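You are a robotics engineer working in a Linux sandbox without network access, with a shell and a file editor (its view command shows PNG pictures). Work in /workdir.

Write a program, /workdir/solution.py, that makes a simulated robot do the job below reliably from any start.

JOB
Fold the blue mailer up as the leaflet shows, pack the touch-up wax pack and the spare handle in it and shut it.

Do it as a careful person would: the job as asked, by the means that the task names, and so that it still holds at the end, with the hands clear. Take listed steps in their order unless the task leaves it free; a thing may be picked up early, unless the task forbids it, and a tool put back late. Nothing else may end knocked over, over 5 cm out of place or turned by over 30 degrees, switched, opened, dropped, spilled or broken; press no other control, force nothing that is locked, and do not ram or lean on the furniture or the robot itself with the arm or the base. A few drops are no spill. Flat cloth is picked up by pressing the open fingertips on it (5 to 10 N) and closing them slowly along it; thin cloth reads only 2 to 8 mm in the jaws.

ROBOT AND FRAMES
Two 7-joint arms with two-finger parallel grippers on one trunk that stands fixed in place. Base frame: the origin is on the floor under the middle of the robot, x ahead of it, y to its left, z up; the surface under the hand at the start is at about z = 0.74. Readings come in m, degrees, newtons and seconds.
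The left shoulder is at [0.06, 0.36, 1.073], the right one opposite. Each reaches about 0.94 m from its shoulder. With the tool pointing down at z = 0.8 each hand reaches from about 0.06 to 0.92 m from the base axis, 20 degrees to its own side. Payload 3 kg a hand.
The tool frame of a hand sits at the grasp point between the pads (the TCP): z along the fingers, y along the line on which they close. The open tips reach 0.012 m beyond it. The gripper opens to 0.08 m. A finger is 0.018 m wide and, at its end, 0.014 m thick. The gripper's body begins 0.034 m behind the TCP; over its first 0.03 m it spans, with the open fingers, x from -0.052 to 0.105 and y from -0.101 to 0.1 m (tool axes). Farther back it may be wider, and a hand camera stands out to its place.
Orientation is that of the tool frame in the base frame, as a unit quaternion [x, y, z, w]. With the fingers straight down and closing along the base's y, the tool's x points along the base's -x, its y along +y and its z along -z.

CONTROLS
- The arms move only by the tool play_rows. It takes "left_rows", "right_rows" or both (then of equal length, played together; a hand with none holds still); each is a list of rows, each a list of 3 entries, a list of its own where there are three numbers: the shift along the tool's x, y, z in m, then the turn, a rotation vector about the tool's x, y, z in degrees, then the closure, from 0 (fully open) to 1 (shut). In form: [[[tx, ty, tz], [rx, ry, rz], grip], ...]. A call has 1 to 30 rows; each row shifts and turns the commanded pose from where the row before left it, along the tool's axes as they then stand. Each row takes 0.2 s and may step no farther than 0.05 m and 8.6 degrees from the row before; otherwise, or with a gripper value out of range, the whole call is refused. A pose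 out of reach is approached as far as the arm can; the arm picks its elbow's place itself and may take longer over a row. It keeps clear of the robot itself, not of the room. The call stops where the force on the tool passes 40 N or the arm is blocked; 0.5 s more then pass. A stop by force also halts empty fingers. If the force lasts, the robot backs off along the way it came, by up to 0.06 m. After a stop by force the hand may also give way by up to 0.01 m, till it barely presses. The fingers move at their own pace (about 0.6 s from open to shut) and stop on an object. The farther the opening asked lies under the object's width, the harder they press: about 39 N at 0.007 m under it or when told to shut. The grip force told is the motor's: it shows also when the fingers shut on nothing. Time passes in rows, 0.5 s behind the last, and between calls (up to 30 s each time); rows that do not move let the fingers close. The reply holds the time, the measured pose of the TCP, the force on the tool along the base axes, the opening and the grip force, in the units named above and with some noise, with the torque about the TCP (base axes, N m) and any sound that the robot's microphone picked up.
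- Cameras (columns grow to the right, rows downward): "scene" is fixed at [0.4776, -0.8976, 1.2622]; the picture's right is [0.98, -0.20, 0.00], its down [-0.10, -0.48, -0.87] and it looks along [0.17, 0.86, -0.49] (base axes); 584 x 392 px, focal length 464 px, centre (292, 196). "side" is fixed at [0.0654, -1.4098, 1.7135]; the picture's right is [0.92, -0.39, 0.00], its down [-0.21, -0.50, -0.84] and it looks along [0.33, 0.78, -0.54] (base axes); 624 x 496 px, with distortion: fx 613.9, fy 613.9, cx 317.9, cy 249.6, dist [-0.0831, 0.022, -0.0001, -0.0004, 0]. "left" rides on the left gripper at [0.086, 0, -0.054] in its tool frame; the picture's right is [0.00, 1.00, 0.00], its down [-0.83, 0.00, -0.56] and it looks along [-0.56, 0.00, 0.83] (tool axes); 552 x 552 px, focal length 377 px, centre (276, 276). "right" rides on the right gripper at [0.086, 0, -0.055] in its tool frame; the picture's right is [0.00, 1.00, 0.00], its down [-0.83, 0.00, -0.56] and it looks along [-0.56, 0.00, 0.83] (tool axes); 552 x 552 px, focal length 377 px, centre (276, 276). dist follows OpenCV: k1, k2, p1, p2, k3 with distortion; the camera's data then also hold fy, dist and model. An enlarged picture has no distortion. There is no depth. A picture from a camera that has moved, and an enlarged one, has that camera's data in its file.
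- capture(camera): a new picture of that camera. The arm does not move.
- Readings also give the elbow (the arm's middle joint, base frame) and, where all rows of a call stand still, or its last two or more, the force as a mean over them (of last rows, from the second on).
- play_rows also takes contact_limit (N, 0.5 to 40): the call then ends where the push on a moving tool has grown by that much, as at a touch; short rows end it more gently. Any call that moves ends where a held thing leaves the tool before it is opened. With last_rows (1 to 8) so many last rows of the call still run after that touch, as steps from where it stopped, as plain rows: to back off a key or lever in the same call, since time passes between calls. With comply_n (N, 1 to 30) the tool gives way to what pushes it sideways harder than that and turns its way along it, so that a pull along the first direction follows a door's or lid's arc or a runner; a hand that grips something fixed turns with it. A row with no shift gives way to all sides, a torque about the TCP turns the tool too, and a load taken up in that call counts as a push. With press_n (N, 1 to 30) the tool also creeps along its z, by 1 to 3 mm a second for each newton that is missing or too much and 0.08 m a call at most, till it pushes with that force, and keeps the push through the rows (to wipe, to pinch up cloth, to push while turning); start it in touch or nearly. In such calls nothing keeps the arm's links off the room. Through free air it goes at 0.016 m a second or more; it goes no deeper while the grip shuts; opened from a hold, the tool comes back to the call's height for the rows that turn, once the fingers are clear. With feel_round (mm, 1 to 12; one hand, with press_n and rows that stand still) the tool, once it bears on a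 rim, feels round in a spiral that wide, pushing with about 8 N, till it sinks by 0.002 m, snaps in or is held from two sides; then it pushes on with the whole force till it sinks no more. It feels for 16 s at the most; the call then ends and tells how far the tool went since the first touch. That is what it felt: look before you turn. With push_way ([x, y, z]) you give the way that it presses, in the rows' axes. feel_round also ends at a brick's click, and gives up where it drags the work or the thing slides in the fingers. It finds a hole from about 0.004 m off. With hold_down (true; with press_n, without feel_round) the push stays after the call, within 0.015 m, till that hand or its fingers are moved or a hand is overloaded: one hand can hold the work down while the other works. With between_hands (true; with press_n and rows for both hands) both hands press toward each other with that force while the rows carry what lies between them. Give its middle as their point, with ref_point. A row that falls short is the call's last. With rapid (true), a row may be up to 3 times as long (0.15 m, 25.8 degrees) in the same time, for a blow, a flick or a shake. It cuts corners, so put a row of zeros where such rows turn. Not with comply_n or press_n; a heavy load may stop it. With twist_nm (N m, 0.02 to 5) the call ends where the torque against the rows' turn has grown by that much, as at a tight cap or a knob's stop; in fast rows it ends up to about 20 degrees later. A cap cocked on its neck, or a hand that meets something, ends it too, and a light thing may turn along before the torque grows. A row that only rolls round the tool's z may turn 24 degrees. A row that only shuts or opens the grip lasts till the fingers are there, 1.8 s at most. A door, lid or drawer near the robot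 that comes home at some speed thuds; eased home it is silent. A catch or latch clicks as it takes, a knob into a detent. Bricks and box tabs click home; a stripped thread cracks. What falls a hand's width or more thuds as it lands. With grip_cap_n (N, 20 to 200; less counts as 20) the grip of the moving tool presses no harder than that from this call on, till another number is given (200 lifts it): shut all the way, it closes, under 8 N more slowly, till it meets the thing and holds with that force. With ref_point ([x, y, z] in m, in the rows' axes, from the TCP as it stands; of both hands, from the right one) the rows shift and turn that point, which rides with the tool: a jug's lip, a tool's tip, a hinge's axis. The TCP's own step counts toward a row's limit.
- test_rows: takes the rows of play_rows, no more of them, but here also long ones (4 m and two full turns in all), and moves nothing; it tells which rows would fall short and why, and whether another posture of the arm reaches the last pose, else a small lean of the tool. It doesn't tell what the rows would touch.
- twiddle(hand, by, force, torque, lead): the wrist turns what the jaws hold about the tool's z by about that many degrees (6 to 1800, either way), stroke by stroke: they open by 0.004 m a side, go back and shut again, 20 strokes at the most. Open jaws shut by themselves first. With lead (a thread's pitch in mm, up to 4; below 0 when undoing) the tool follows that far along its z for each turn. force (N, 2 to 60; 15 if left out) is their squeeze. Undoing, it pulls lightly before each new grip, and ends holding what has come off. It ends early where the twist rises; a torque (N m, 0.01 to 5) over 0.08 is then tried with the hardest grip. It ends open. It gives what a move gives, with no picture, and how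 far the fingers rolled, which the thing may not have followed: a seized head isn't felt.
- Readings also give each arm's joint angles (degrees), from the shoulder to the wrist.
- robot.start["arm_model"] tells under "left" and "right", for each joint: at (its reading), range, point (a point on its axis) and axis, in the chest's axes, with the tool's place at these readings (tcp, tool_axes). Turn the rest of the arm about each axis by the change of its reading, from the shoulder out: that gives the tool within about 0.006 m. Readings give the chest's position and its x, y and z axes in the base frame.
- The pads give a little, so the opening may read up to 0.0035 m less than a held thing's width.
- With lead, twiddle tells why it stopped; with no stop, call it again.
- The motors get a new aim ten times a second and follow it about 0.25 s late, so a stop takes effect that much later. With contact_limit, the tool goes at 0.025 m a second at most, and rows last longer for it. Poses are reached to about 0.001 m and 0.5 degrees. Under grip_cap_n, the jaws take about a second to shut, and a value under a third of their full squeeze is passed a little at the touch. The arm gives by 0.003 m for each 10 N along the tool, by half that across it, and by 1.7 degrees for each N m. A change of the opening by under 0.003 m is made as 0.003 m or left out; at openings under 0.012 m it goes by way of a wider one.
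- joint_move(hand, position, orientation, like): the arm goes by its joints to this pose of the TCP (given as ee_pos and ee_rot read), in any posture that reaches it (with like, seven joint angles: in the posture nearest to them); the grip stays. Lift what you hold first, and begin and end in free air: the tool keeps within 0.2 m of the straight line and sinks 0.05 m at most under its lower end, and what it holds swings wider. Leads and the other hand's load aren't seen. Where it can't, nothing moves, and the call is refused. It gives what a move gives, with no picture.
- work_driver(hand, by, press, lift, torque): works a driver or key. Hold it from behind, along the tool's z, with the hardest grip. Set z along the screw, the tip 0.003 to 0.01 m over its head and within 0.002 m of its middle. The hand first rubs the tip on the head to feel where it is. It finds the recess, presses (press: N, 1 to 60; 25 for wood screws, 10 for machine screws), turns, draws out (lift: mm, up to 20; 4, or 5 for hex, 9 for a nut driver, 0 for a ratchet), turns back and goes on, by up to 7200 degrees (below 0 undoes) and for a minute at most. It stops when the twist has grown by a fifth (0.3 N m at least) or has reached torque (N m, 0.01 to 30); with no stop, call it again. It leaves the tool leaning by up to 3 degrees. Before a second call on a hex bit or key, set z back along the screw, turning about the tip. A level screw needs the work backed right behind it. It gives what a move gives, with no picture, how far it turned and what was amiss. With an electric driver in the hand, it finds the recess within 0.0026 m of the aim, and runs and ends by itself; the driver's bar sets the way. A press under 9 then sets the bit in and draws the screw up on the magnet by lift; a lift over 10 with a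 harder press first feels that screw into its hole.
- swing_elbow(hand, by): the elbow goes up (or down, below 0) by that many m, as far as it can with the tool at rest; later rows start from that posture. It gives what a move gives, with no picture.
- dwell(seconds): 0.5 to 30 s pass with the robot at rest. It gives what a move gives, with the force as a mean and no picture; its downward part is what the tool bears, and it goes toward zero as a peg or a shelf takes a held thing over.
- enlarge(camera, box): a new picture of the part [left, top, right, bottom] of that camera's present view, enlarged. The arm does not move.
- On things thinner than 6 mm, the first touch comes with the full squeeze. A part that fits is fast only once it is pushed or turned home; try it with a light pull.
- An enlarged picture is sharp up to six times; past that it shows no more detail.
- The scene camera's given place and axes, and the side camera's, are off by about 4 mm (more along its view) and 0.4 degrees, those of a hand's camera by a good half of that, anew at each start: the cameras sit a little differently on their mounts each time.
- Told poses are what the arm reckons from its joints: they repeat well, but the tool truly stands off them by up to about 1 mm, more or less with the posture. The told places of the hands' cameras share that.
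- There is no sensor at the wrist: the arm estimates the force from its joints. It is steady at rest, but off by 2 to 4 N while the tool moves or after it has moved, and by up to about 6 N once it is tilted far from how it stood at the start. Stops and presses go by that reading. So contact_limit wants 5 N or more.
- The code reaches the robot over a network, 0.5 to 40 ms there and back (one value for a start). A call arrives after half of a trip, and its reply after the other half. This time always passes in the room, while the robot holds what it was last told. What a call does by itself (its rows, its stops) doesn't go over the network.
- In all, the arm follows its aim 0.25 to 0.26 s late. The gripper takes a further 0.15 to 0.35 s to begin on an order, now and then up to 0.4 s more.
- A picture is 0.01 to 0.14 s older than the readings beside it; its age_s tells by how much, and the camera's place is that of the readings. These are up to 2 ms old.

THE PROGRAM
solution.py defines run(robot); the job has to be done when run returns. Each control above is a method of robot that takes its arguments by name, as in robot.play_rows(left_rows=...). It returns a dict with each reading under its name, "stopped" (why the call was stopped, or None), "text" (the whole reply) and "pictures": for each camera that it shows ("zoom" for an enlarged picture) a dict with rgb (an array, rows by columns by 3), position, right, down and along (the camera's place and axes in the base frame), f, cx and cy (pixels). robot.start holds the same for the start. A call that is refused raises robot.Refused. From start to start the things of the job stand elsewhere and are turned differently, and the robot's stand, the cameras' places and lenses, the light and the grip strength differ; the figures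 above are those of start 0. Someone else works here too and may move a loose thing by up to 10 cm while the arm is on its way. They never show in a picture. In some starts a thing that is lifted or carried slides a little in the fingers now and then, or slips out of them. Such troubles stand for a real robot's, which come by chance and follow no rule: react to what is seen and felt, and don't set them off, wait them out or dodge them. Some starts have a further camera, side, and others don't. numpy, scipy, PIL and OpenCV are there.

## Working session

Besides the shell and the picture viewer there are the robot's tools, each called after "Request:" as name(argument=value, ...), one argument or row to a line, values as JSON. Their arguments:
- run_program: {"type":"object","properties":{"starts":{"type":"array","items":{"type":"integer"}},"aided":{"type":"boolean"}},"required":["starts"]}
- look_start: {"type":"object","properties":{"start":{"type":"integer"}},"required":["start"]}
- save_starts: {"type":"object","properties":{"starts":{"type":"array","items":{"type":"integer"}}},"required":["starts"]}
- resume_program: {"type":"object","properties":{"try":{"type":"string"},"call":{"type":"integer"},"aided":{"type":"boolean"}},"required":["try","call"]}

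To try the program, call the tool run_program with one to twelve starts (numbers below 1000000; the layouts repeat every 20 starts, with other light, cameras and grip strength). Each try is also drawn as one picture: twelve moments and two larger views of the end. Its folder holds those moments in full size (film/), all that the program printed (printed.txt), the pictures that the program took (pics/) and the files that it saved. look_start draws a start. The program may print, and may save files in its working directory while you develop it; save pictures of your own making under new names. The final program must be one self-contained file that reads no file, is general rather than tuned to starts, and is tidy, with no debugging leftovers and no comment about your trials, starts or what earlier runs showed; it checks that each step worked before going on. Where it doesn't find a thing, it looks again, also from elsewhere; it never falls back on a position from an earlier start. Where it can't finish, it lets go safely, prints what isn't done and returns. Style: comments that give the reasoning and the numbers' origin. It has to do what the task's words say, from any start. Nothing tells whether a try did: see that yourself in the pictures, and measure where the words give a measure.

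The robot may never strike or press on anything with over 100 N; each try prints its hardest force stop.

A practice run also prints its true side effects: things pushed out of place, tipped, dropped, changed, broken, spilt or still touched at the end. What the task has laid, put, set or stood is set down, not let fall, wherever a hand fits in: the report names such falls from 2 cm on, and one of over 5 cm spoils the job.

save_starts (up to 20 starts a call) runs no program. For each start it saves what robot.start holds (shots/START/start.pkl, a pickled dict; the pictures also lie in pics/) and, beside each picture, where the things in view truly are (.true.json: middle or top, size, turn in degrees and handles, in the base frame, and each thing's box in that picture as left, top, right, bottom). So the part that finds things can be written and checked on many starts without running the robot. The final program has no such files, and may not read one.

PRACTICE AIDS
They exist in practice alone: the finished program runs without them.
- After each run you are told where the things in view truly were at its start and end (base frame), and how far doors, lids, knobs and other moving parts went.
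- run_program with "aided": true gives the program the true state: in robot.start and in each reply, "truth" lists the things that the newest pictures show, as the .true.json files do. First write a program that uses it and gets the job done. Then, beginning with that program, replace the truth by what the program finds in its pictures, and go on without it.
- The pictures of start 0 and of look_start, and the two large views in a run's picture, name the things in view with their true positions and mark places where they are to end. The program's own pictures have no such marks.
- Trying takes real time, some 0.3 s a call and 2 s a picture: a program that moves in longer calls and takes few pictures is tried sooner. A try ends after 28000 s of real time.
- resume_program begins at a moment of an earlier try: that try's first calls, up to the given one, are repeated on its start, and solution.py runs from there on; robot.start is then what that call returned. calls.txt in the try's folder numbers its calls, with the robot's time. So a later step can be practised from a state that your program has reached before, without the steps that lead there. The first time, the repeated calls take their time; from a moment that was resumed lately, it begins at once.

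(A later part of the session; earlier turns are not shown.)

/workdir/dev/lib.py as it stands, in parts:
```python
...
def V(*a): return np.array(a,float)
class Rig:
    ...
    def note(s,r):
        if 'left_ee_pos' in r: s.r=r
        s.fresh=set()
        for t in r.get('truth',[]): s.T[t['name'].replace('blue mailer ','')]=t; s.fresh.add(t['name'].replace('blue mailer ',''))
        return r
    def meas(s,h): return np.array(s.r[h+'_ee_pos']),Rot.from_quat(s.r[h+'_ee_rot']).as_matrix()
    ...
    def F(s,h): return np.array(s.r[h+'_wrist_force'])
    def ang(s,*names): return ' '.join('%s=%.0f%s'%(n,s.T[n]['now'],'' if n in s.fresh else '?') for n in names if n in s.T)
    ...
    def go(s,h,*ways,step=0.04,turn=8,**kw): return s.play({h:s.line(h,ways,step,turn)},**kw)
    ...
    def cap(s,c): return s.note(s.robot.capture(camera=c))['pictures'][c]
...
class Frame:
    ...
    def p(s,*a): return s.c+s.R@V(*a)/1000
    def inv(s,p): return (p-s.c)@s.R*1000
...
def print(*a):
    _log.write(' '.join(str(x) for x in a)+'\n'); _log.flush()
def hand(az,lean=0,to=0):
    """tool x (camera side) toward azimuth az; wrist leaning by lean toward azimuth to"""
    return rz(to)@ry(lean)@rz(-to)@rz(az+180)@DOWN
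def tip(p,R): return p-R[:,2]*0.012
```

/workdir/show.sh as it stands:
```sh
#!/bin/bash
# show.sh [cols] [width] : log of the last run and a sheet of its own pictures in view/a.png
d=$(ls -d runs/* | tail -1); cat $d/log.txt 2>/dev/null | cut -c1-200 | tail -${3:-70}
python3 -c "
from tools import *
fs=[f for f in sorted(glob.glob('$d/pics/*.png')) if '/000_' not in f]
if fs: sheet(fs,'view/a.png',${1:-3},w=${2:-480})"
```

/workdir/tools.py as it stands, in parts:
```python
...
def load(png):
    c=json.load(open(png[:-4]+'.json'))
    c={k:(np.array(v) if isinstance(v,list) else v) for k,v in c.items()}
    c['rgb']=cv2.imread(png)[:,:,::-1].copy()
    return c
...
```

Request:
resume_program(
  try="014_start17",
  call=36,
  aided=true,
)

```text
start 17: the program ran to its end; ended at 96 s after 9 calls; force stops 1, the hardest at 40 N; side effects: spares box is still touched; spares box front is still touched; picture: runs/015_start17/film.png
truly, at the start (base frame, m): blue mailer middle [0.561, -0.113, 0.741], turned -79.0 degrees; touch-up wax pack middle [0.794, -0.278, 0.749], turned 121.0 degrees; blue mailer inside top [0.565, -0.112, 0.743], turned -79.0 degrees; spare handle middle [0.777, 0.221, 0.749], turned -84.0 degrees; blue mailer right inner wall middle [0.597, -0.301, 0.741], turned to 0.0 degrees (shut 90.0, open 0.0); blue mailer right wall top middle [0.591, -0.268, 0.741], turned to 0.0 degrees (shut 90.0, open 0.0); blue mailer right outer wall middle [0.585, -0.235, 0.741], turned to -0.0 degrees (shut 90.0, open 0.0); blue mailer right back ear middle [0.664, -0.209, 0.741], turned to 0.0 degrees (shut 90.0, open 0.0); blue mailer right front ear middle [0.501, -0.241, 0.741], turned to -0.0 degrees (shut 90.0, open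 0.0); blue mailer right lid wing middle [0.746, -0.184, 0.741], turned to 0.0 degrees (shut 90.0, open 0.0); blue mailer back wall middle [0.644, -0.097, 0.741], turned to -0.0 degrees (shut 90.0, open 0.0); blue mailer front wall middle [0.479, -0.129, 0.741], turned to 0.0 degrees (shut 90.0, open 0.0); blue mailer lid middle [0.726, -0.082, 0.741], turned to -0.0 degrees (shut 90.0, open 0.0); blue mailer left inner wall middle [0.525, 0.074, 0.741], turned to 0.0 degrees (shut 90.0, open 0.0); blue mailer left wall top middle [0.532, 0.042, 0.741], turned to 0.0 degrees (shut 90.0, open 0.0); blue mailer left back ear middle [0.621, 0.014, 0.741], turned to 0.0 degrees (shut 90.0, open 0.0)
truly, at the end (base frame, m): blue mailer middle [0.52, -0.112, 0.741], turned -83.0 degrees; touch-up wax pack middle [0.794, -0.278, 0.749], turned 121.0 degrees; blue mailer inside top [0.523, -0.111, 0.743], turned -83.0 degrees; spare handle middle [0.777, 0.221, 0.749], turned -84.0 degrees; blue mailer front wall middle [0.483, -0.116, 0.766], turned to 125.8 degrees (shut 90.0, open 0.0); blue mailer right front ear middle [0.496, -0.229, 0.765], turned to -1.2 degrees (shut 90.0, open 0.0); blue mailer back wall middle [0.604, -0.102, 0.742], turned to 0.0 degrees (shut 90.0, open 0.0); blue mailer left outer wall middle [0.505, 0.011, 0.742], turned to 0.0 degrees (shut 90.0, open 0.0); blue mailer left front ear middle [0.469, -0.003, 0.765], turned to -1.2 degrees (shut 90.0, open 0.0); blue mailer left back ear middle [0.589, 0.011, 0.742], turned to 0.0 degrees (shut 90.0, open 0.0); blue mailer right outer wall middle [0.534, -0.235, 0.742], turned to 0.0 degrees (shut 90.0, open 0.0); blue mailer left wall top middle [0.501, 0.045, 0.742], turned to -0.0 degrees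 (shut 90.0, open 0.0); blue mailer right back ear middle [0.615, -0.215, 0.742], turned to 0.0 degrees (shut 90.0, open 0.0); blue mailer left inner wall middle [0.497, 0.078, 0.742], turned to 0.0 degrees (shut 90.0, open 0.0); blue mailer right inner wall middle [0.542, -0.302, 0.742], turned to 0.0 degrees (shut 90.0, open 0.0); blue mailer lid middle [0.686, -0.092, 0.742], turned to -0.0 degrees (shut 90.0, open 0.0)
truly, parts that move: blue mailer right inner wall turns from 90 (shut) to 0 (open) degrees: 0 at the start, 0 to 0 on the way, 0 at the end; blue mailer right wall top turns from 90 (shut) to 0 (open) degrees: 0 at the start, 0 to 0 on the way, -0 at the end; blue mailer right outer wall turns from 90 (shut) to 0 (open) degrees: -0 at the start, -0 to -0 on the way, 0 at the end; blue mailer right back ear turns from 90 (shut) to 0 (open) degrees: 0 at the start, 0 to 0 on the way, 0 at the end; blue mailer right front ear turns from 90 (shut) to 0 (open) degrees: -0 at the start, -1.2 to -0 on the way, -1.2 at the end; blue mailer right lid wing turns from 90 (shut) to 0 (open) degrees: 0 at the start, 0 to 0 on the way, 0 at the end; blue mailer back wall turns from 90 (shut) to 0 (open) degrees: -0 at the start, -0 to -0 on the way, 0 at the end; blue mailer front wall turns from 90 (shut) to 0 (open) degrees: 0 at the start, 0 to 130 on the way, 125.8 at the end
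```

```bash
cd /workdir; ./show.sh 4 400
```

```text
135 [ 54.  -38.9  40.6] [-0.5 -2.8  1.3] [-6.1 -6.7 32.6] front wall=130 back wall=0 [0.514, -0.112, 0.741] -84.0 0
  released [ 53.7 -91.2  42. ] [-0.2  2.6 -0.7] [-5.7 -5.8 32.2] front wall=66 back wall=0 [0.515, -0.112, 0.741] -84.0 0
  STOP stopped in row 16 (left hand): the force on the tool passed its limit at 40 N (the readings are from after the
```

```bash
cd /workdir && ls -la && cat dev/lib.py && cat dev/exp5.py && cat show.sh && cat tools.py
```

```text
total 56
drwxr-xr-x  8 agent agent 4096 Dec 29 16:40 .
drwxr-xr-x 22 root  root  4096 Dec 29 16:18 ..
drwxr-xr-x  2 agent agent 4096 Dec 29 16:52 dev
-rw-r--r--  1 agent agent  723 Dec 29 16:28 geo.py
drwxr-xr-x  2 agent agent 4096 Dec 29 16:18 pics
drwxr-xr-x 16 agent agent 4096 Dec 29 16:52 runs
drwxr-xr-x 22 agent agent 4096 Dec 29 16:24 shots
-rwxr-xr-x  1 agent agent  347 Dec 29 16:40 show.sh
-rw-r--r--  1 agent agent 5554 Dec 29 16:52 solution.py
drwxr-xr-x  3 agent agent 4096 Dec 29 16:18 start0
-rw-r--r--  1 agent agent 1480 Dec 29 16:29 tools.py
drwxr-xr-x  2 agent agent 4096 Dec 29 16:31 view
import numpy as np, pickle
from scipy.spatial.transform import Rotation as Rot
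np.set_printoptions(precision=1,suppress=True,linewidth=200)
def rx(a): return Rot.from_euler('x',a,degrees=True).as_matrix()
def ry(a): return Rot.from_euler('y',a,degrees=True).as_matrix()
def rz(a): return Rot.from_euler('z',a,degrees=True).as_matrix()
DOWN=np.diag([-1.,1,-1])
def V(*a): return np.array(a,float)
class Rig:
    def __init__(s,robot):
        s.robot=robot; s.r=robot.start; s.cmd={}; s.g={}; s.T={}
        for h in('left','right'):
            s.sync(h); s.g[h]=float(np.clip(1-s.r[h+'_width']/0.08,0,1))
        s.note(s.r)
    def note(s,r):
        if 'left_ee_pos' in r: s.r=r
        s.fresh=set()
        for t in r.get('truth',[]): s.T[t['name'].replace('blue mailer ','')]=t; s.fresh.add(t['name'].replace('blue mailer ',''))
        return r
    def meas(s,h): return np.array(s.r[h+'_ee_pos']),Rot.from_quat(s.r[h+'_ee_rot']).as_matrix()
    def sync(s,h): s.cmd[h]=s.meas(h)
    def F(s,h): return np.array(s.r[h+'_wrist_force'])
    def ang(s,*names): return ' '.join('%s=%.0f%s'%(n,s.T[n]['now'],'' if n in s.fresh else '?') for n in names if n in s.T)
    def play(s,paths,**kw):
        """paths: hand -> list of (p,R,g), one per row"""
        n=max(len(p) for p in paths.values())
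        for i in range(0,n,30):
            args={}
            for h,path in paths.items():
                path=list(path)+[path[-1]]*(n-len(path)); rows=[]; p0,R0=s.cmd[h]
                for p,R,g in path[i:i+30]:
                    rows.append([(R0.T@(p-p0)).tolist(),np.degrees(Rot.from_matrix(R0.T@R).as_rotvec()).tolist(),float(g)]); p0,R0=p,R
                args[h+'_rows']=rows; s.cmd[h]=(p0,R0); s.g[h]=g
            s.note(s.robot.play_rows(**args,**kw))
            if s.r['stopped'] or 'press_n' in kw:
                if s.r['stopped']: print('  STOP',s.r['stopped'][:110])
                if s.r['stopped'] and 'contact_limit' not in kw:
                    s.cap('scene'); raise SystemExit
                for h in paths: s.sync(h)
                if s.r['stopped']: return False
            for h in paths:
                e=np.linalg.norm(s.meas(h)[0]-s.cmd[h][0]); a=np.degrees(Rot.from_matrix(s.meas(h)[1].T@s.cmd[h][1]).magnitude())
                if e>0.012 or a>5:
                    print('  SHORT',h,round(e*1000),round(a),s.r[h+'_joint angles'],s.r['text'][:200]); s.cap('scene'); raise SystemExit
        return True
    def line(s,h,ways,step=0.04,turn=8,start=None):
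        p0,R0=start or s.cmd[h]; g=s.g[h]; out=[]
        for w in ways:
            p,R=w[0],w[1]; g=w[2] if len(w)>2 else g
            rv=Rot.from_matrix(R0.T@R).as_rotvec()
            n=max(1,int(np.ceil(max(np.linalg.norm(p-p0)/step,np.degrees(np.linalg.norm(rv))/turn)-1e-9)))
            out+=[(p0+(p-p0)*k/n,R0@Rot.from_rotvec(rv*k/n).as_matrix(),g) for k in range(1,n+1)]
            p0,R0=p,R
        return out
    def go(s,h,*ways,step=0.04,turn=8,**kw): return s.play({h:s.line(h,ways,step,turn)},**kw)
    def jump(s,h,p,R,**kw):
        s.note(s.robot.joint_move(hand=h,position=list(map(float,p)),orientation=Rot.from_matrix(R).as_quat().tolist(),**kw)); s.sync(h)
    def cap(s,c): return s.note(s.robot.capture(camera=c))['pictures'][c]
    def zoom(s,c,P,half=60):
        cam=s.robot.start['pictures'][c] if c in s.robot.start['pictures'] else s.cap(c)
        d=P-cam['position']; u=cam['f']*d@cam['right']/(d@cam['along'])+cam['cx']; v=cam['f']*d@cam['down']/(d@cam['along'])+cam['cy']
        H,W=cam['rgb'].shape[:2]; hv=half*H/W
        u=np.clip(u,half,W-half); v=np.clip(v,hv,H-hv)
        return s.note(s.robot.enlarge(camera=c,box=[int(u-half),int(v-hv),int(u+half),int(v+hv)]))
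class Frame:
    def __init__(s,c,yaw): s.c=V(c[0],c[1],0.74); s.R=rz(yaw); s.yaw=yaw
    def p(s,*a): return s.c+s.R@V(*a)/1000
    def inv(s,p): return (p-s.c)@s.R*1000
_log=open('log.txt','w')
def print(*a):
    _log.write(' '.join(str(x) for x in a)+'\n'); _log.flush()
def hand(az,lean=0,to=0):
    """tool x (camera side) toward azimuth az; wrist leaning by lean toward azimuth to"""
    return rz(to)@ry(lean)@rz(-to)@rz(az+180)@DOWN
def tip(p,R): return p-R[:,2]*0.012
def run(robot):
    G=Rig(robot); G.cap('right'); m=G.T['blue mailer']; M=Frame(m['centre'],m['yaw'])
    def st(a): print(a,M.inv(G.meas('right')[0]),G.F('right')@M.R,G.F('left')@M.R,G.ang('front wall','back wall'),G.T['blue mailer']['centre'],G.T['blue mailer']['yaw'],G.T['blue mailer']['tilt'])
    RL=M.R@hand(-90,35,90); G.g['left']=G.g['right']=1.0
    G.go('left',(G.cmd['left'][0]+V(0,0,0.02),RL),(tip(M.p(-45,22,20),RL),RL))
    G.go('left',(tip(M.p(-45,22,8.2-7),RL),RL),step=0.005)
    RR=M.R@hand(90,50,-90)
    def A(a,r=45):
        R=M.R@hand(90,np.clip(50-(a-100)*0.5,25,50),-90); t=np.radians(a)
        n=M.R@V(0,np.sin(t),np.cos(t))
        c=V(0.009*np.clip(n@R[:,0]*8,-1,1),0,0.012)
        return M.p(55,-54-r*np.cos(t)-1.5*np.sin(t),1.5+r*np.sin(t)-1.5*np.cos(t))-R@c,R
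    G.go('right',A(55))
    for a in (135,150,165,176):
        G.go('right',*[A(b) for b in np.arange(60,a+1,6)],A(a)); st(a)
        G.go('right',*[A(b) for b in np.arange(a,55,-8)]); st('  released')
        G.cap('right')
    R=M.R@hand(90,20,-90)
    G.go('right',(tip(M.p(55,-90,90),R),R),(tip(M.p(55,-25,90),R),R),(tip(M.p(55,-25,45),R),R))
    for a in (60,30):
        t=np.radians(a)
        G.go('right',(tip(M.p(55,-54-48*np.cos(t)+10,48*np.sin(t)+5),R),R),step=0.006); st('back %d'%a)
        G.go('right',(tip(M.p(55,-25,45),R),R),step=0.01); st('  released')
#!/bin/bash
# show.sh [cols] [width] : log of the last run and a sheet of its own pictures in view/a.png
d=$(ls -d runs/* | tail -1); cat $d/log.txt 2>/dev/null | cut -c1-200 | tail -${3:-70}
python3 -c "
from tools import *
fs=[f for f in sorted(glob.glob('$d/pics/*.png')) if '/000_' not in f]
if fs: sheet(fs,'view/a.png',${1:-3},w=${2:-480})"
"""offline helpers (development only)"""
import cv2,json,glob,numpy as np,os,sys
def load(png):
    c=json.load(open(png[:-4]+'.json'))
    c={k:(np.array(v) if isinstance(v,list) else v) for k,v in c.items()}
    c['rgb']=cv2.imread(png)[:,:,::-1].copy()
    return c
def project(c,P):
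    d=np.asarray(P)-c['position']
    z=d@c['along']; x=d@c['right']/z; y=d@c['down']/z
    if 'dist' in c:
        k1,k2,p1,p2,k3=c['dist']; r2=x*x+y*y; f=1+k1*r2+k2*r2*r2+k3*r2**3
        x,y=x*f+2*p1*x*y+p2*(r2+2*x*x),y*f+p1*(r2+2*y*y)+2*p2*x*y
    return np.stack([c['f']*x+c['cx'],c.get('fy',c['f'])*y+c['cy']],-1)
def rectify(c,org,yaw,xs,ys,z):
    X,Y=np.meshgrid(xs,ys); a=np.radians(yaw)
    P=np.stack([org[0]+X*np.cos(a)-Y*np.sin(a),org[1]+X*np.sin(a)+Y*np.cos(a),X*0+z],-1)
    uv=(project(c,P)-0.5).astype(np.float32)
    return cv2.remap(c['rgb'],uv[...,0],uv[...,1],cv2.INTER_LINEAR)
def last():
    return sorted(glob.glob('runs/*'))[-1]
def sheet(files,out,cols=3,w=None):
    ims=[cv2.imread(f) for f in files]
    H=max(i.shape[0] for i in ims);W=max(i.shape[1] for i in ims)
    T=[]
    for f,i in zip(files,ims):
        t=np.zeros((H,W,3),np.uint8); t[:i.shape[0],:i.shape[1]]=i
        if w: t=cv2.resize(t,(w,int(H*w/W)),interpolation=cv2.INTER_AREA)
        cv2.putText(t,os.path.basename(f)[:-4],(4,16),0,0.55,(0,255,255),1); T.append(t)
    while len(T)%cols: T.append(T[0]*0)
    cv2.imwrite(out,np.vstack([np.hstack(T[i:i+cols]) for i in range(0,len(T),cols)]))
```

View /workdir/start0/pics/000_scene.png

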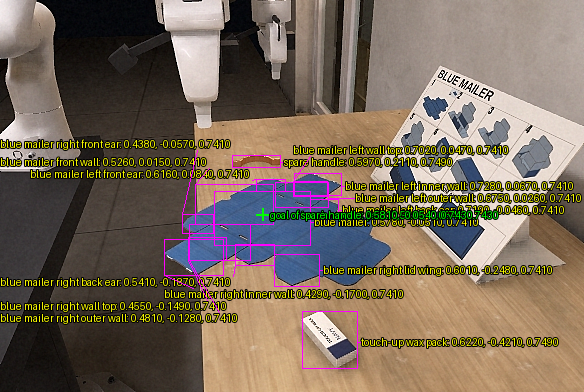

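```bash
cd /workdir && cat dev/exp3.py && cat runs/014_start17/calls.txt | head -60 && cat runs/014_start17/log.txt && python3 -c "
import json
d=json.load(open('shots/17/pics/000_scene.true.json'))
print(type(d))
for t in (d if isinstance(d,list) else d.get('things',d)): print(t)
" | cut -c1-400
```

```text
def run(robot):
    G=Rig(robot); m=G.T['blue mailer']; M=Frame(m['centre'],m['yaw'])
    R=M.R@hand(-90)
    def both(M,ys,step,g=1.0):
        R=M.R@hand(-90)
        G.play({h:G.line(h,[(tip(M.p(x,y,z),R),R,g) for y,z in ys],step) for h,x in(('left',-180),('right',180))})
    both(M,[(70,150)],0.04); both(M,[(70,10)],0.04); both(M,[(70,0.8),(62,0.8)],0.005)
    M=Frame(V(0.505,-0.11),-90); both(M,[(59,0.8)],0.006); print('pushed',G.F('left'),G.T['blue mailer'])
    both(M,[(70,10),(70,100)],0.03)
    G.go('right',(V(0.45,-0.4,0.95),DOWN))
    m=G.T['blue mailer']; M=Frame(m['centre'],m['yaw'])
    RL=M.R@hand(-90,35,90)
    G.go('left',(tip(M.p(-45,-8,50),RL),RL),(tip(M.p(-45,-8,14),RL),RL))
    G.go('left',(tip(M.p(-45,-8,8.2-7),RL),RL),step=0.005); print('hold',G.F('left'))
    RR=M.R@hand(90,50,-90)
    def P(y,z): # upper corner of the right fingertips
        return M.p(50,y,z)-RR@V(0.009,0,0.012)
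    G.jump('right',P(-160,120),RR)
    G.go('right',(P(-140,-30),RR,1.0),(P(-102,-30),RR))
    G.cap('right')
    def st(a): print(a,M.inv(G.meas('right')[0]),G.F('right')@M.R,G.F('left')@M.R,G.ang('front wall','back wall','right front ear'),G.T['blue mailer']['centre'],G.T['blue mailer']['tilt'])
    for z in (-14,-6,0):
        G.go('right',(P(-102,z),RR)); st(z)
    def A(a,r=48):
        a=np.radians(a); return P(-54-r*np.cos(a)-1.5*np.sin(a),1.5+r*np.sin(a)-1.5*np.cos(a))
    a0=5
    for a in (20,45,90,110,130):
        G.go('right',*[(A(b),RR) for b in np.arange(a0+5,a-4,5)]); st(a-5)
        G.go('right',(A(a),RR),step=0.004); st(a)
        back=max(a-70,-5)
        G.go('right',*[(A(b),RR) for b in np.linspace(a,back,6)]); st('  released')
        G.note(robot.dwell(seconds=6)); st('  6s')
        a0=back
    G.cap('right'); G.cap('side')
1 1.8 s play_rows
2 3.1 s play_rows
3 4.4 s play_rows
4 8.2 s play_rows
5 9.5 s play_rows
6 11.1 s play_rows
7 12.8 s play_rows
8 13.9 s play_rows
9 17.6 s joint_move
10 19.2 s play_rows
11 19.2 s capture
12 20.0 s play_rows
13 20.7 s play_rows
14 21.4 s play_rows
15 22.4 s play_rows
16 23.3 s play_rows
17 25.1 s play_rows
18 31.6 s dwell
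19 33.9 s play_rows
20 34.9 s play_rows
21 36.6 s play_rows
22 43.1 s dwell
23 47.3 s play_rows
24 48.2 s play_rows
25 50.0 s play_rows
26 56.5 s dwell
27 60.4 s play_rows
28 61.4 s play_rows
29 63.1 s play_rows
30 69.7 s dwell
31 73.6 s play_rows
32 74.5 s play_rows
33 76.3 s play_rows
34 82.8 s dwell
35 82.8 s capture
36 82.9 s capture
pushed [ 0.5  0.7 -0.1] {'name': 'blue mailer', 'centre': [0.504, -0.11, 0.742], 'size': [0.186, 0.108, 0.003], 'yaw': -90.0, 'tilt': 0, 'foot_top_z': [0.74, 0.743]}
hold [-5.2  4.4 17.1]
-14 [  51.1 -117.5  -13.3] [-0.4  1.8 -0.4] [-4.1 -4.6 16.6] front wall=0 back wall=0 right front ear=0 [0.505, -0.11, 0.741] 0
-6 [  51.1 -117.2   -5.8] [ 1.1  1.6 -2.2] [-3.4 -3.8 16.2] front wall=3 back wall=0 right front ear=0 [0.505, -0.11, 0.741] 0
0 [  50.8 -117.4   -0.2] [ 0.6  0.6 -2.9] [-1.9 -3.3 16.5] front wall=8 back wall=0 right front ear=0 [0.505, -0.11, 0.741] 0
15 [  50.7 -116.2   12.3] [ 1.4 -0.3 -2.8] [-0.8 -2.1 15.8] front wall=18 back wall=0 right front ear=0 [0.506, -0.111, 0.741] 0
20 [  50.9 -114.7   16.2] [ 0.8  0.9 -3.8] [-0.5 -1.8 15.7] front wall=22 back wall=0 right front ear=0 [0.506, -0.111, 0.742] 0
  released [  50.7 -116.5   -3.4] [ 2.7  1.4 -0.5] [-0.  -1.5 15.4] front wall=7 back wall=-0 right front ear=0 [0.506, -0.111, 0.741] 0
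  6s [  50.6 -116.7   -3.4] [ 2.7  1.5 -0.5] [-0.2 -1.3 15.4] front wall=7 back wall=-0 right front ear=0 [0.506, -0.111, 0.741] 0
40 [  50.7 -106.9   31.6] [ 1.2 -1.5 -4. ] [ 0.3 -0.7 15.1] front wall=37 back wall=0 right front ear=0 [0.507, -0.111, 0.741] 0
45 [  51.  -104.6   34.5] [ 2.4 -1.  -3.2] [ 0.7 -0.1 14.9] front wall=41 back wall=0 right front ear=0 [0.507, -0.111, 0.741] 0
  released [  50.8 -116.5   -3.2] [ 2.1  1.2 -0.3] [ 1.  -0.2 14.8] front wall=17 back wall=0 right front ear=0 [0.507, -0.111, 0.741] 0
  6s [  50.7 -116.7   -3. ] [ 2.1  1.2 -0.3] [ 1.  -0.2 14.9] front wall=17 back wall=0 right front ear=0 [0.507, -0.111, 0.741] 0
85 [ 50.5 -75.7  50.3] [ 0.2 -0.7  0.2] [ 1.5  3.1 13.5] front wall=70 back wall=0 right front ear=0 [0.513, -0.111, 0.741] 0
90 [ 50.8 -71.5  51. ] [-0.  -3.4  3.2] [ 1.6  2.8 14. ] front wall=75 back wall=0 right front ear=0 [0.513, -0.111, 0.741] 0
  released [  51.2 -114.9   16.9] [ 0.2  3.1 -0.3] [ 1.3  2.7 13.3] front wall=36 back wall=-0 right front ear=0 [0.512, -0.111, 0.741] 0
  6s [  51.  -114.8   17.2] [ 0.2  3.1 -0.3] [ 0.9  2.6 13.7] front wall=36 back wall=-0 right front ear=0 [0.512, -0.111, 0.741] 0
105 [ 49.9 -58.5  50.7] [-1.7 -1.2  1.9] [ 1.   2.4 13.8] front wall=90 back wall=0 right front ear=0 [0.512, -0.111, 0.741] 0
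110 [ 49.9 -54.7  49.2] [-0.7 -2.5  2.4] [ 1.   2.5 13.7] front wall=95 back wall=-0 right front ear=0 [0.512, -0.111, 0.741] 0
  released [  50.6 -106.5   32.6] [ 1.2  3.2 -0.2] [ 1.3  2.8 13.2] front wall=47 back wall=0 right front ear=0 [0.512, -0.111, 0.741] 0
  6s [  50.4 -106.7   32.5] [ 1.3  3.5 -0.7] [ 1.   2.5 13.7] front wall=47 back wall=-0 right front ear=0 [0.512, -0.111, 0.741] 0
125 [ 49.8 -43.5  44.4] [-3.1 -0.2  3.6] [ 1.1  2.6 13.6] front wall=110 back wall=0 right front ear=0 [0.512, -0.111, 0.741] 0
130 [ 49.8 -39.5  42.1] [-1.2 -0.2  2.3] [ 0.8  2.1 14.3] front wall=116 back wall=0 right front ear=0 [0.512, -0.111, 0.741] 0
  released [ 51.2 -94.   44. ] [ 0.9  1.3 -2. ] [ 0.5  1.9 14.1] front wall=58 back wall=0 right front ear=0 [0.512, -0.111, 0.741] 0
  6s [ 51.  -93.9  44. ] [ 0.6  1.3 -1.9] [ 0.6  2.2 13.8] front wall=58 back wall=0 right front ear=0 [0.512, -0.111, 0.741] 0
<class 'dict'>
{'name': 'blue mailer', 'centre': [0.561, -0.113, 0.741], 'size': [0.186, 0.108, 0.003], 'yaw': -79.0, 'tilt': 0, 'foot_top_z': [0.74, 0.743], 'box': [295, 203, 382, 247]}
{'name': 'touch-up wax pack', 'centre': [0.794, -0.278, 0.749], 'size': [0.09, 0.036, 0.018], 'yaw': 121.0, 'tilt': 0, 'foot_top_z': [0.74, 0.758], 'box': [200, 179, 234, 202]}
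{'name': 'blue mailer inside', 'top': [0.565, -0.112, 0.743], 'size': [0.142, 0.081], 'yaw': -79.0}
{'name': 'spare handle', 'centre': [0.777, 0.221, 0.749], 'size': [0.125, 0.033, 0.018], 'yaw': -84.0, 'tilt': 0, 'foot_top_z': [0.74, 0.758], 'handles': [[0.763, 0.22, 0.749]], 'box': [174, 294, 206, 364]}
{'name': 'blue mailer right inner wall', 'centre': [0.597, -0.301, 0.741], 'handles': [[0.602, -0.323, 0.741]], 'moves': 'turns', 'axis': [-0.98, -0.19, 0.0], 'pivot': [0.592, -0.271, 0.741], 'now': 0.0, 'shut_open': [90.0, 0.0], 'box': [284, 183, 335, 196]}
{'name': 'blue mailer right wall top', 'centre': [0.591, -0.268, 0.741], 'moves': 'turns', 'axis': [-0.98, -0.19, 0.0], 'pivot': [0.59, -0.265, 0.741], 'now': 0.0, 'shut_open': [90.0, 0.0], 'box': [289, 192, 336, 196]}
{'name': 'blue mailer right outer wall', 'centre': [0.585, -0.235, 0.741], 'moves': 'turns', 'axis': [-0.98, -0.19, 0.0], 'pivot': [0.579, -0.205, 0.741], 'now': -0.0, 'shut_open': [90.0, 0.0], 'box': [287, 192, 347, 207]}
{'name': 'blue mailer right back ear', 'centre': [0.664, -0.209, 0.741], 'handles': [[0.664, -0.228, 0.741]], 'moves': 'turns', 'axis': [-0.98, -0.19, 0.0], 'pivot': [0.662, -0.185, 0.741], 'now': 0.0, 'shut_open': [90.0, 0.0], 'box': [264, 199, 293, 210]}
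{'name': 'blue mailer right front ear', 'centre': [0.501, -0.241, 0.741], 'handles': [[0.508, -0.258, 0.741]], 'moves': 'turns', 'axis': [-0.98, -0.19, 0.0], 'pivot': [0.495, -0.218, 0.741], 'now': -0.0, 'shut_open': [90.0, 0.0], 'box': [342, 193, 374, 203]}
{'name': 'blue mailer right lid wing', 'centre': [0.746, -0.184, 0.741], 'handles': [[0.76, -0.203, 0.741]], 'moves': 'turns', 'axis': [-0.98, -0.19, 0.0], 'pivot': [0.74, -0.162, 0.741], 'now': 0.0, 'shut_open': [90.0, 0.0], 'box': [215, 203, 263, 215]}
{'name': 'blue mailer back wall', 'centre': [0.644, -0.097, 0.741], 'moves': 'turns', 'axis': [0.19, -0.98, 0.0], 'pivot': [0.614, -0.103, 0.741], 'now': -0.0, 'shut_open': [90.0, 0.0], 'box': [264, 207, 320, 250]}
{'name': 'blue mailer front wall', 'centre': [0.479, -0.129, 0.741], 'moves': 'turns', 'axis': [-0.19, 0.98, 0.0], 'pivot': [0.508, -0.123, 0.741], 'now': 0.0, 'shut_open': [90.0, 0.0], 'box': [348, 201, 414, 241]}
{'name': 'blue mailer lid', 'centre': [0.726, -0.082, 0.741], 'moves': 'turns', 'axis': [0.19, -0.98, 0.0], 'pivot': [0.674, -0.092, 0.741], 'now': -0.0, 'shut_open': [90.0, 0.0], 'box': [211, 211, 283, 255]}
{'name': 'blue mailer left inner wall', 'centre': [0.525, 0.074, 0.741], 'handles': [[0.521, 0.096, 0.741]], 'moves': 'turns', 'axis': [0.98, 0.19, 0.0], 'pivot': [0.531, 0.045, 0.741], 'now': 0.0, 'shut_open': [90.0, 0.0], 'box': [334, 259, 410, 285]}
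{'name': 'blue mailer left wall top', 'centre': [0.532, 0.042, 0.741], 'moves': 'turns', 'axis': [0.98, 0.19, 0.0], 'pivot': [0.532, 0.038, 0.741], 'now': 0.0, 'shut_open': [90.0, 0.0], 'box': [333, 257, 396, 265]}
{'name': 'blue mailer left back ear', 'centre': [0.621, 0.014, 0.741], 'handles': [[0.614, 0.031, 0.741]], 'moves': 'turns', 'axis': [0.98, 0.19, 0.0], 'pivot': [0.628, -0.009, 0.741], 'now': 0.0, 'shut_open': [90.0, 0.0], 'box': [285, 246, 326, 263]}
```

```bash
cd /workdir && cat > dev/exp5.py <<'EOF'
def run(robot):
    G=Rig(robot); G.cap('right'); m=G.T['blue mailer']; M=Frame(m['centre'],m['yaw'])
    def st(a): print(a,M.inv(G.meas('right')[0]),G.F('right')@M.R,G.F('left')@M.R,G.ang('front wall','back wall'),G.T['blue mailer']['centre'],G.T['blue mailer']['yaw'],G.T['blue mailer']['tilt'])
    RL=M.R@hand(-90,35,90); G.g['left']=G.g['right']=1.0
    G.go('left',(G.cmd['left'][0]+V(0,0,0.02),RL),(tip(M.p(-45,25,20),RL),RL))
    for d in (0,1,2,3,4,5,6):
        G.go('left',(tip(M.p(-45,25,8.2-d),RL),RL),step=0.005); print(d,G.F('left'),M.inv(G.meas('left')[0]))
        if G.F('left')[2]>11: break
    RR=M.R@hand(90,50,-90)
    def A(a,r=45):
        R=M.R@hand(90,np.clip(50-(a-100)*0.5,25,50),-90); t=np.radians(a)
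        n=M.R@V(0,np.sin(t),np.cos(t))
        c=V(0.009*np.clip(n@R[:,0]*8,-1,1),0,0.012)
        return M.p(55,-54-r*np.cos(t)-1.5*np.sin(t),1.5+r*np.sin(t)-1.5*np.cos(t))-R@c,R
    G.go('right',A(55))
    for a in (135,150,165,176):
        G.go('right',*[A(b) for b in np.arange(60,a+1,6)],A(a)); st(a)
        G.go('right',*[A(b) for b in np.arange(a,55,-8)]); st('  released')
        G.cap('right')
    R=M.R@hand(90,20,-90)
    G.go('right',(tip(M.p(55,-90,90),R),R),(tip(M.p(55,-25,90),R),R),(tip(M.p(55,-25,45),R),R))
    for a in (60,30):
        t=np.radians(a)
        G.go('right',(tip(M.p(55,-54-48*np.cos(t)+10,48*np.sin(t)+5),R),R),step=0.006); st('back %d'%a)
        G.go('right',(tip(M.p(55,-25,45),R),R),step=0.01); st('  released')
EOF
cat dev/lib.py dev/exp5.py > solution.py
```

```text
(no output)
```

Request:
resume_program(
  try="014_start17",
  call=36,
  aided=true,
)

```text
start 17: the program ran to its end; ended at 117 s after 18 calls; force stops 1, the hardest at 80 N; side effects: spares box is still touched; spares box front is still touched; picture: runs/016_start17/film.png
truly, at the start (base frame, m): blue mailer middle [0.561, -0.113, 0.741], turned -79.0 degrees; touch-up wax pack middle [0.794, -0.278, 0.749], turned 121.0 degrees; blue mailer inside top [0.565, -0.112, 0.743], turned -79.0 degrees; spare handle middle [0.777, 0.221, 0.749], turned -84.0 degrees; blue mailer right inner wall middle [0.597, -0.301, 0.741], turned to 0.0 degrees (shut 90.0, open 0.0); blue mailer right wall top middle [0.591, -0.268, 0.741], turned to 0.0 degrees (shut 90.0, open 0.0); blue mailer right outer wall middle [0.585, -0.235, 0.741], turned to -0.0 degrees (shut 90.0, open 0.0); blue mailer right back ear middle [0.664, -0.209, 0.741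], turned to 0.0 degrees (shut 90.0, open 0.0); blue mailer right front ear middle [0.501, -0.241, 0.741], turned to -0.0 degrees (shut 90.0, open 0.0); blue mailer right lid wing middle [0.746, -0.184, 0.741], turned to 0.0 degrees (shut 90.0, open 0.0); blue mailer back wall middle [0.644, -0.097, 0.741], turned to -0.0 degrees (shut 90.0, open 0.0); blue mailer front wall middle [0.479, -0.129, 0.741], turned to 0.0 degrees (shut 90.0, open 0.0); blue mailer lid middle [0.726, -0.082, 0.741], turned to -0.0 degrees (shut 90.0, open 0.0); blue mailer left inner wall middle [0.525, 0.074, 0.741], turned to 0.0 degrees (shut 90.0, open 0.0); blue mailer left wall top middle [0.532, 0.042, 0.741], turned to 0.0 degrees (shut 90.0, open 0.0); blue mailer left back ear middle [0.621, 0.014, 0.741], turned to 0.0 degrees (shut 90.0, open 0.0)
truly, at the end (base frame, m): blue mailer middle [0.535, -0.113, 0.741], turned -72.0 degrees; touch-up wax pack middle [0.794, -0.278, 0.749], turned 121.0 degrees; blue mailer inside top [0.539, -0.112, 0.743], turned -72.0 degrees; spare handle middle [0.777, 0.221, 0.749], turned -84.0 degrees; blue mailer front wall middle [0.48, -0.131, 0.771], turned to 81.7 degrees (shut 90.0, open 0.0); blue mailer back wall middle [0.616, -0.087, 0.741], turned to -0.0 degrees (shut 90.0, open 0.0); blue mailer left outer wall middle [0.497, 0.005, 0.742], turned to 0.1 degrees (shut 90.0, open 0.0); blue mailer right front ear middle [0.511, -0.24, 0.77], turned to -7.5 degrees (shut 90.0, open 0.0); blue mailer left back ear middle [0.579, 0.02, 0.742], turned to 0.1 degrees (shut 90.0, open 0.0); blue mailer left front ear middle [0.442, -0.024, 0.77], turned to -7.5 degrees (shut 90.0, open 0.0); blue mailer left wall top middle [0.487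, 0.037, 0.742], turned to 0.0 degrees (shut 90.0, open 0.0); blue mailer right outer wall middle [0.573, -0.231, 0.742], turned to 0.1 degrees (shut 90.0, open 0.0); blue mailer left inner wall middle [0.477, 0.069, 0.742], turned to 0.0 degrees (shut 90.0, open 0.0); blue mailer right wall top middle [0.583, -0.264, 0.742], turned to -0.0 degrees (shut 90.0, open 0.0); blue mailer lid middle [0.695, -0.062, 0.742], turned to 0.0 degrees (shut 90.0, open 0.0); blue mailer left lid wing middle [0.663, 0.037, 0.742], turned to 0.0 degrees (shut 90.0, open 0.0)
truly, parts that move: blue mailer right inner wall turns from 90 (shut) to 0 (open) degrees: 0 at the start, 0 to 0 on the way, 0 at the end; blue mailer right wall top turns from 90 (shut) to 0 (open) degrees: 0 at the start, 0 to 0 on the way, -0 at the end; blue mailer right outer wall turns from 90 (shut) to 0 (open) degrees: -0 at the start, -0 to 0.2 on the way, 0.1 at the end; blue mailer right back ear turns from 90 (shut) to 0 (open) degrees: 0 at the start, 0 to 0.1 on the way, 0.1 at the end; blue mailer right front ear turns from 90 (shut) to 0 (open) degrees: -0 at the start, -20.7 to -0 on the way, -7.5 at the end; blue mailer right lid wing turns from 90 (shut) to 0 (open) degrees: 0 at the start, 0 to 0 on the way, 0 at the end; blue mailer back wall turns from 90 (shut) to 0 (open) degrees: -0 at the start, -0 to -0 on the way, -0 at the end; blue mailer front wall turns from 90 (shut) to 0 (open) degrees: 0 at the start, 0 to 144.6 on the way, 81.7 at the end
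```

```bash
cd /workdir && ./show.sh
```

```text
0 [-5.5  4.  16.4] [-46.1  29.4  17.5]
135 [ 54.3 -38.1  40.7] [ 1.2 -0.9  0.6] [-0.2  0.  14.6] front wall=127 back wall=0 [0.517, -0.112, 0.741] -83.0 0
  released [ 54.8 -91.   41.9] [ 1.4  3.  -0.3] [-0.2  0.4 14.2] front wall=65 back wall=0 [0.517, -0.112, 0.741] -83.0 0
150 [ 53.7 -28.4  35.9] [ 0.2 -5.4  5.4] [ 1.   1.8 12.8] front wall=140 back wall=0 [0.519, -0.113, 0.741] -82.0 0
  released [ 54.8 -91.9  40.7] [-1.   2.6  1.4] [-0.1  1.  14.5] front wall=74 back wall=0 [0.519, -0.113, 0.741] -82.0 0
165 [ 54.2 -11.2  33.5] [ 0.4 -8.3 10.9] [-1.   4.9 12.9] front wall=143 back wall=0 [0.53, -0.113, 0.741] -76.0 0
  released [ 54.2 -92.2  40.4] [0.7 1.9 0.2] [-1.5  3.2 13.5] front wall=78 back wall=0 [0.529, -0.113, 0.741] -76.0 0
176 [53.6 -8.7 27.4] [ 2.  -7.6 17.3] [-0.7  6.1 12.5] front wall=145 back wall=0 [0.536, -0.113, 0.741] -72.0 0
  released [ 54.2 -95.5  38.8] [-0.3  2.  -1.5] [-1.1  3.3 13.9] front wall=81 back wall=-0 [0.535, -0.113, 0.741] -72.0 0
  STOP stopped in row 8 (right hand): the force on the tool passed its limit at 80 N (the readings are from after the
```

```bash
cd /workdir
cat > dev/exp6.py <<'EOF'
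def run(robot):
    G=Rig(robot); G.cap('right'); m=G.T['blue mailer']; M=Frame(m['centre'],m['yaw'])
    def st(a): print(a,'t=%.0f'%G.r['t'],G.F('right')@M.R,G.F('left')@M.R,G.T['front wall']['now'],G.T['right front ear']['now'],G.T['blue mailer']['centre'],G.T['blue mailer']['yaw'])
    G.g['left']=G.g['right']=1.0
    def A(a,r=45):
        R=M.R@hand(90,np.clip(50-(a-100)*0.5,25,50),-90); t=np.radians(a)
        n=M.R@V(0,np.sin(t),np.cos(t))
        c=V(0.009*np.clip(n@R[:,0]*8,-1,1),0,0.012)
        return M.p(55,-54-r*np.cos(t)-1.5*np.sin(t),1.5+r*np.sin(t)-1.5*np.cos(t))-R@c,R
    G.go('right',A(55)); st('start')
    for a,hold in ((124,0),(124,0),(124,3),(124,25),(124,25)):
        G.go('right',*[A(b) for b in np.arange(60,a+1,8)],A(a)); st(a)
        if hold: G.note(robot.dwell(seconds=hold)); st('held %d'%hold)
        G.go('right',*[A(b) for b in np.arange(a,52,-8)]); st('  released')
    G.note(robot.dwell(seconds=30)); st('30 s later')
EOF
cat dev/lib.py dev/exp6.py > solution.py
```

```text
(no output)
```

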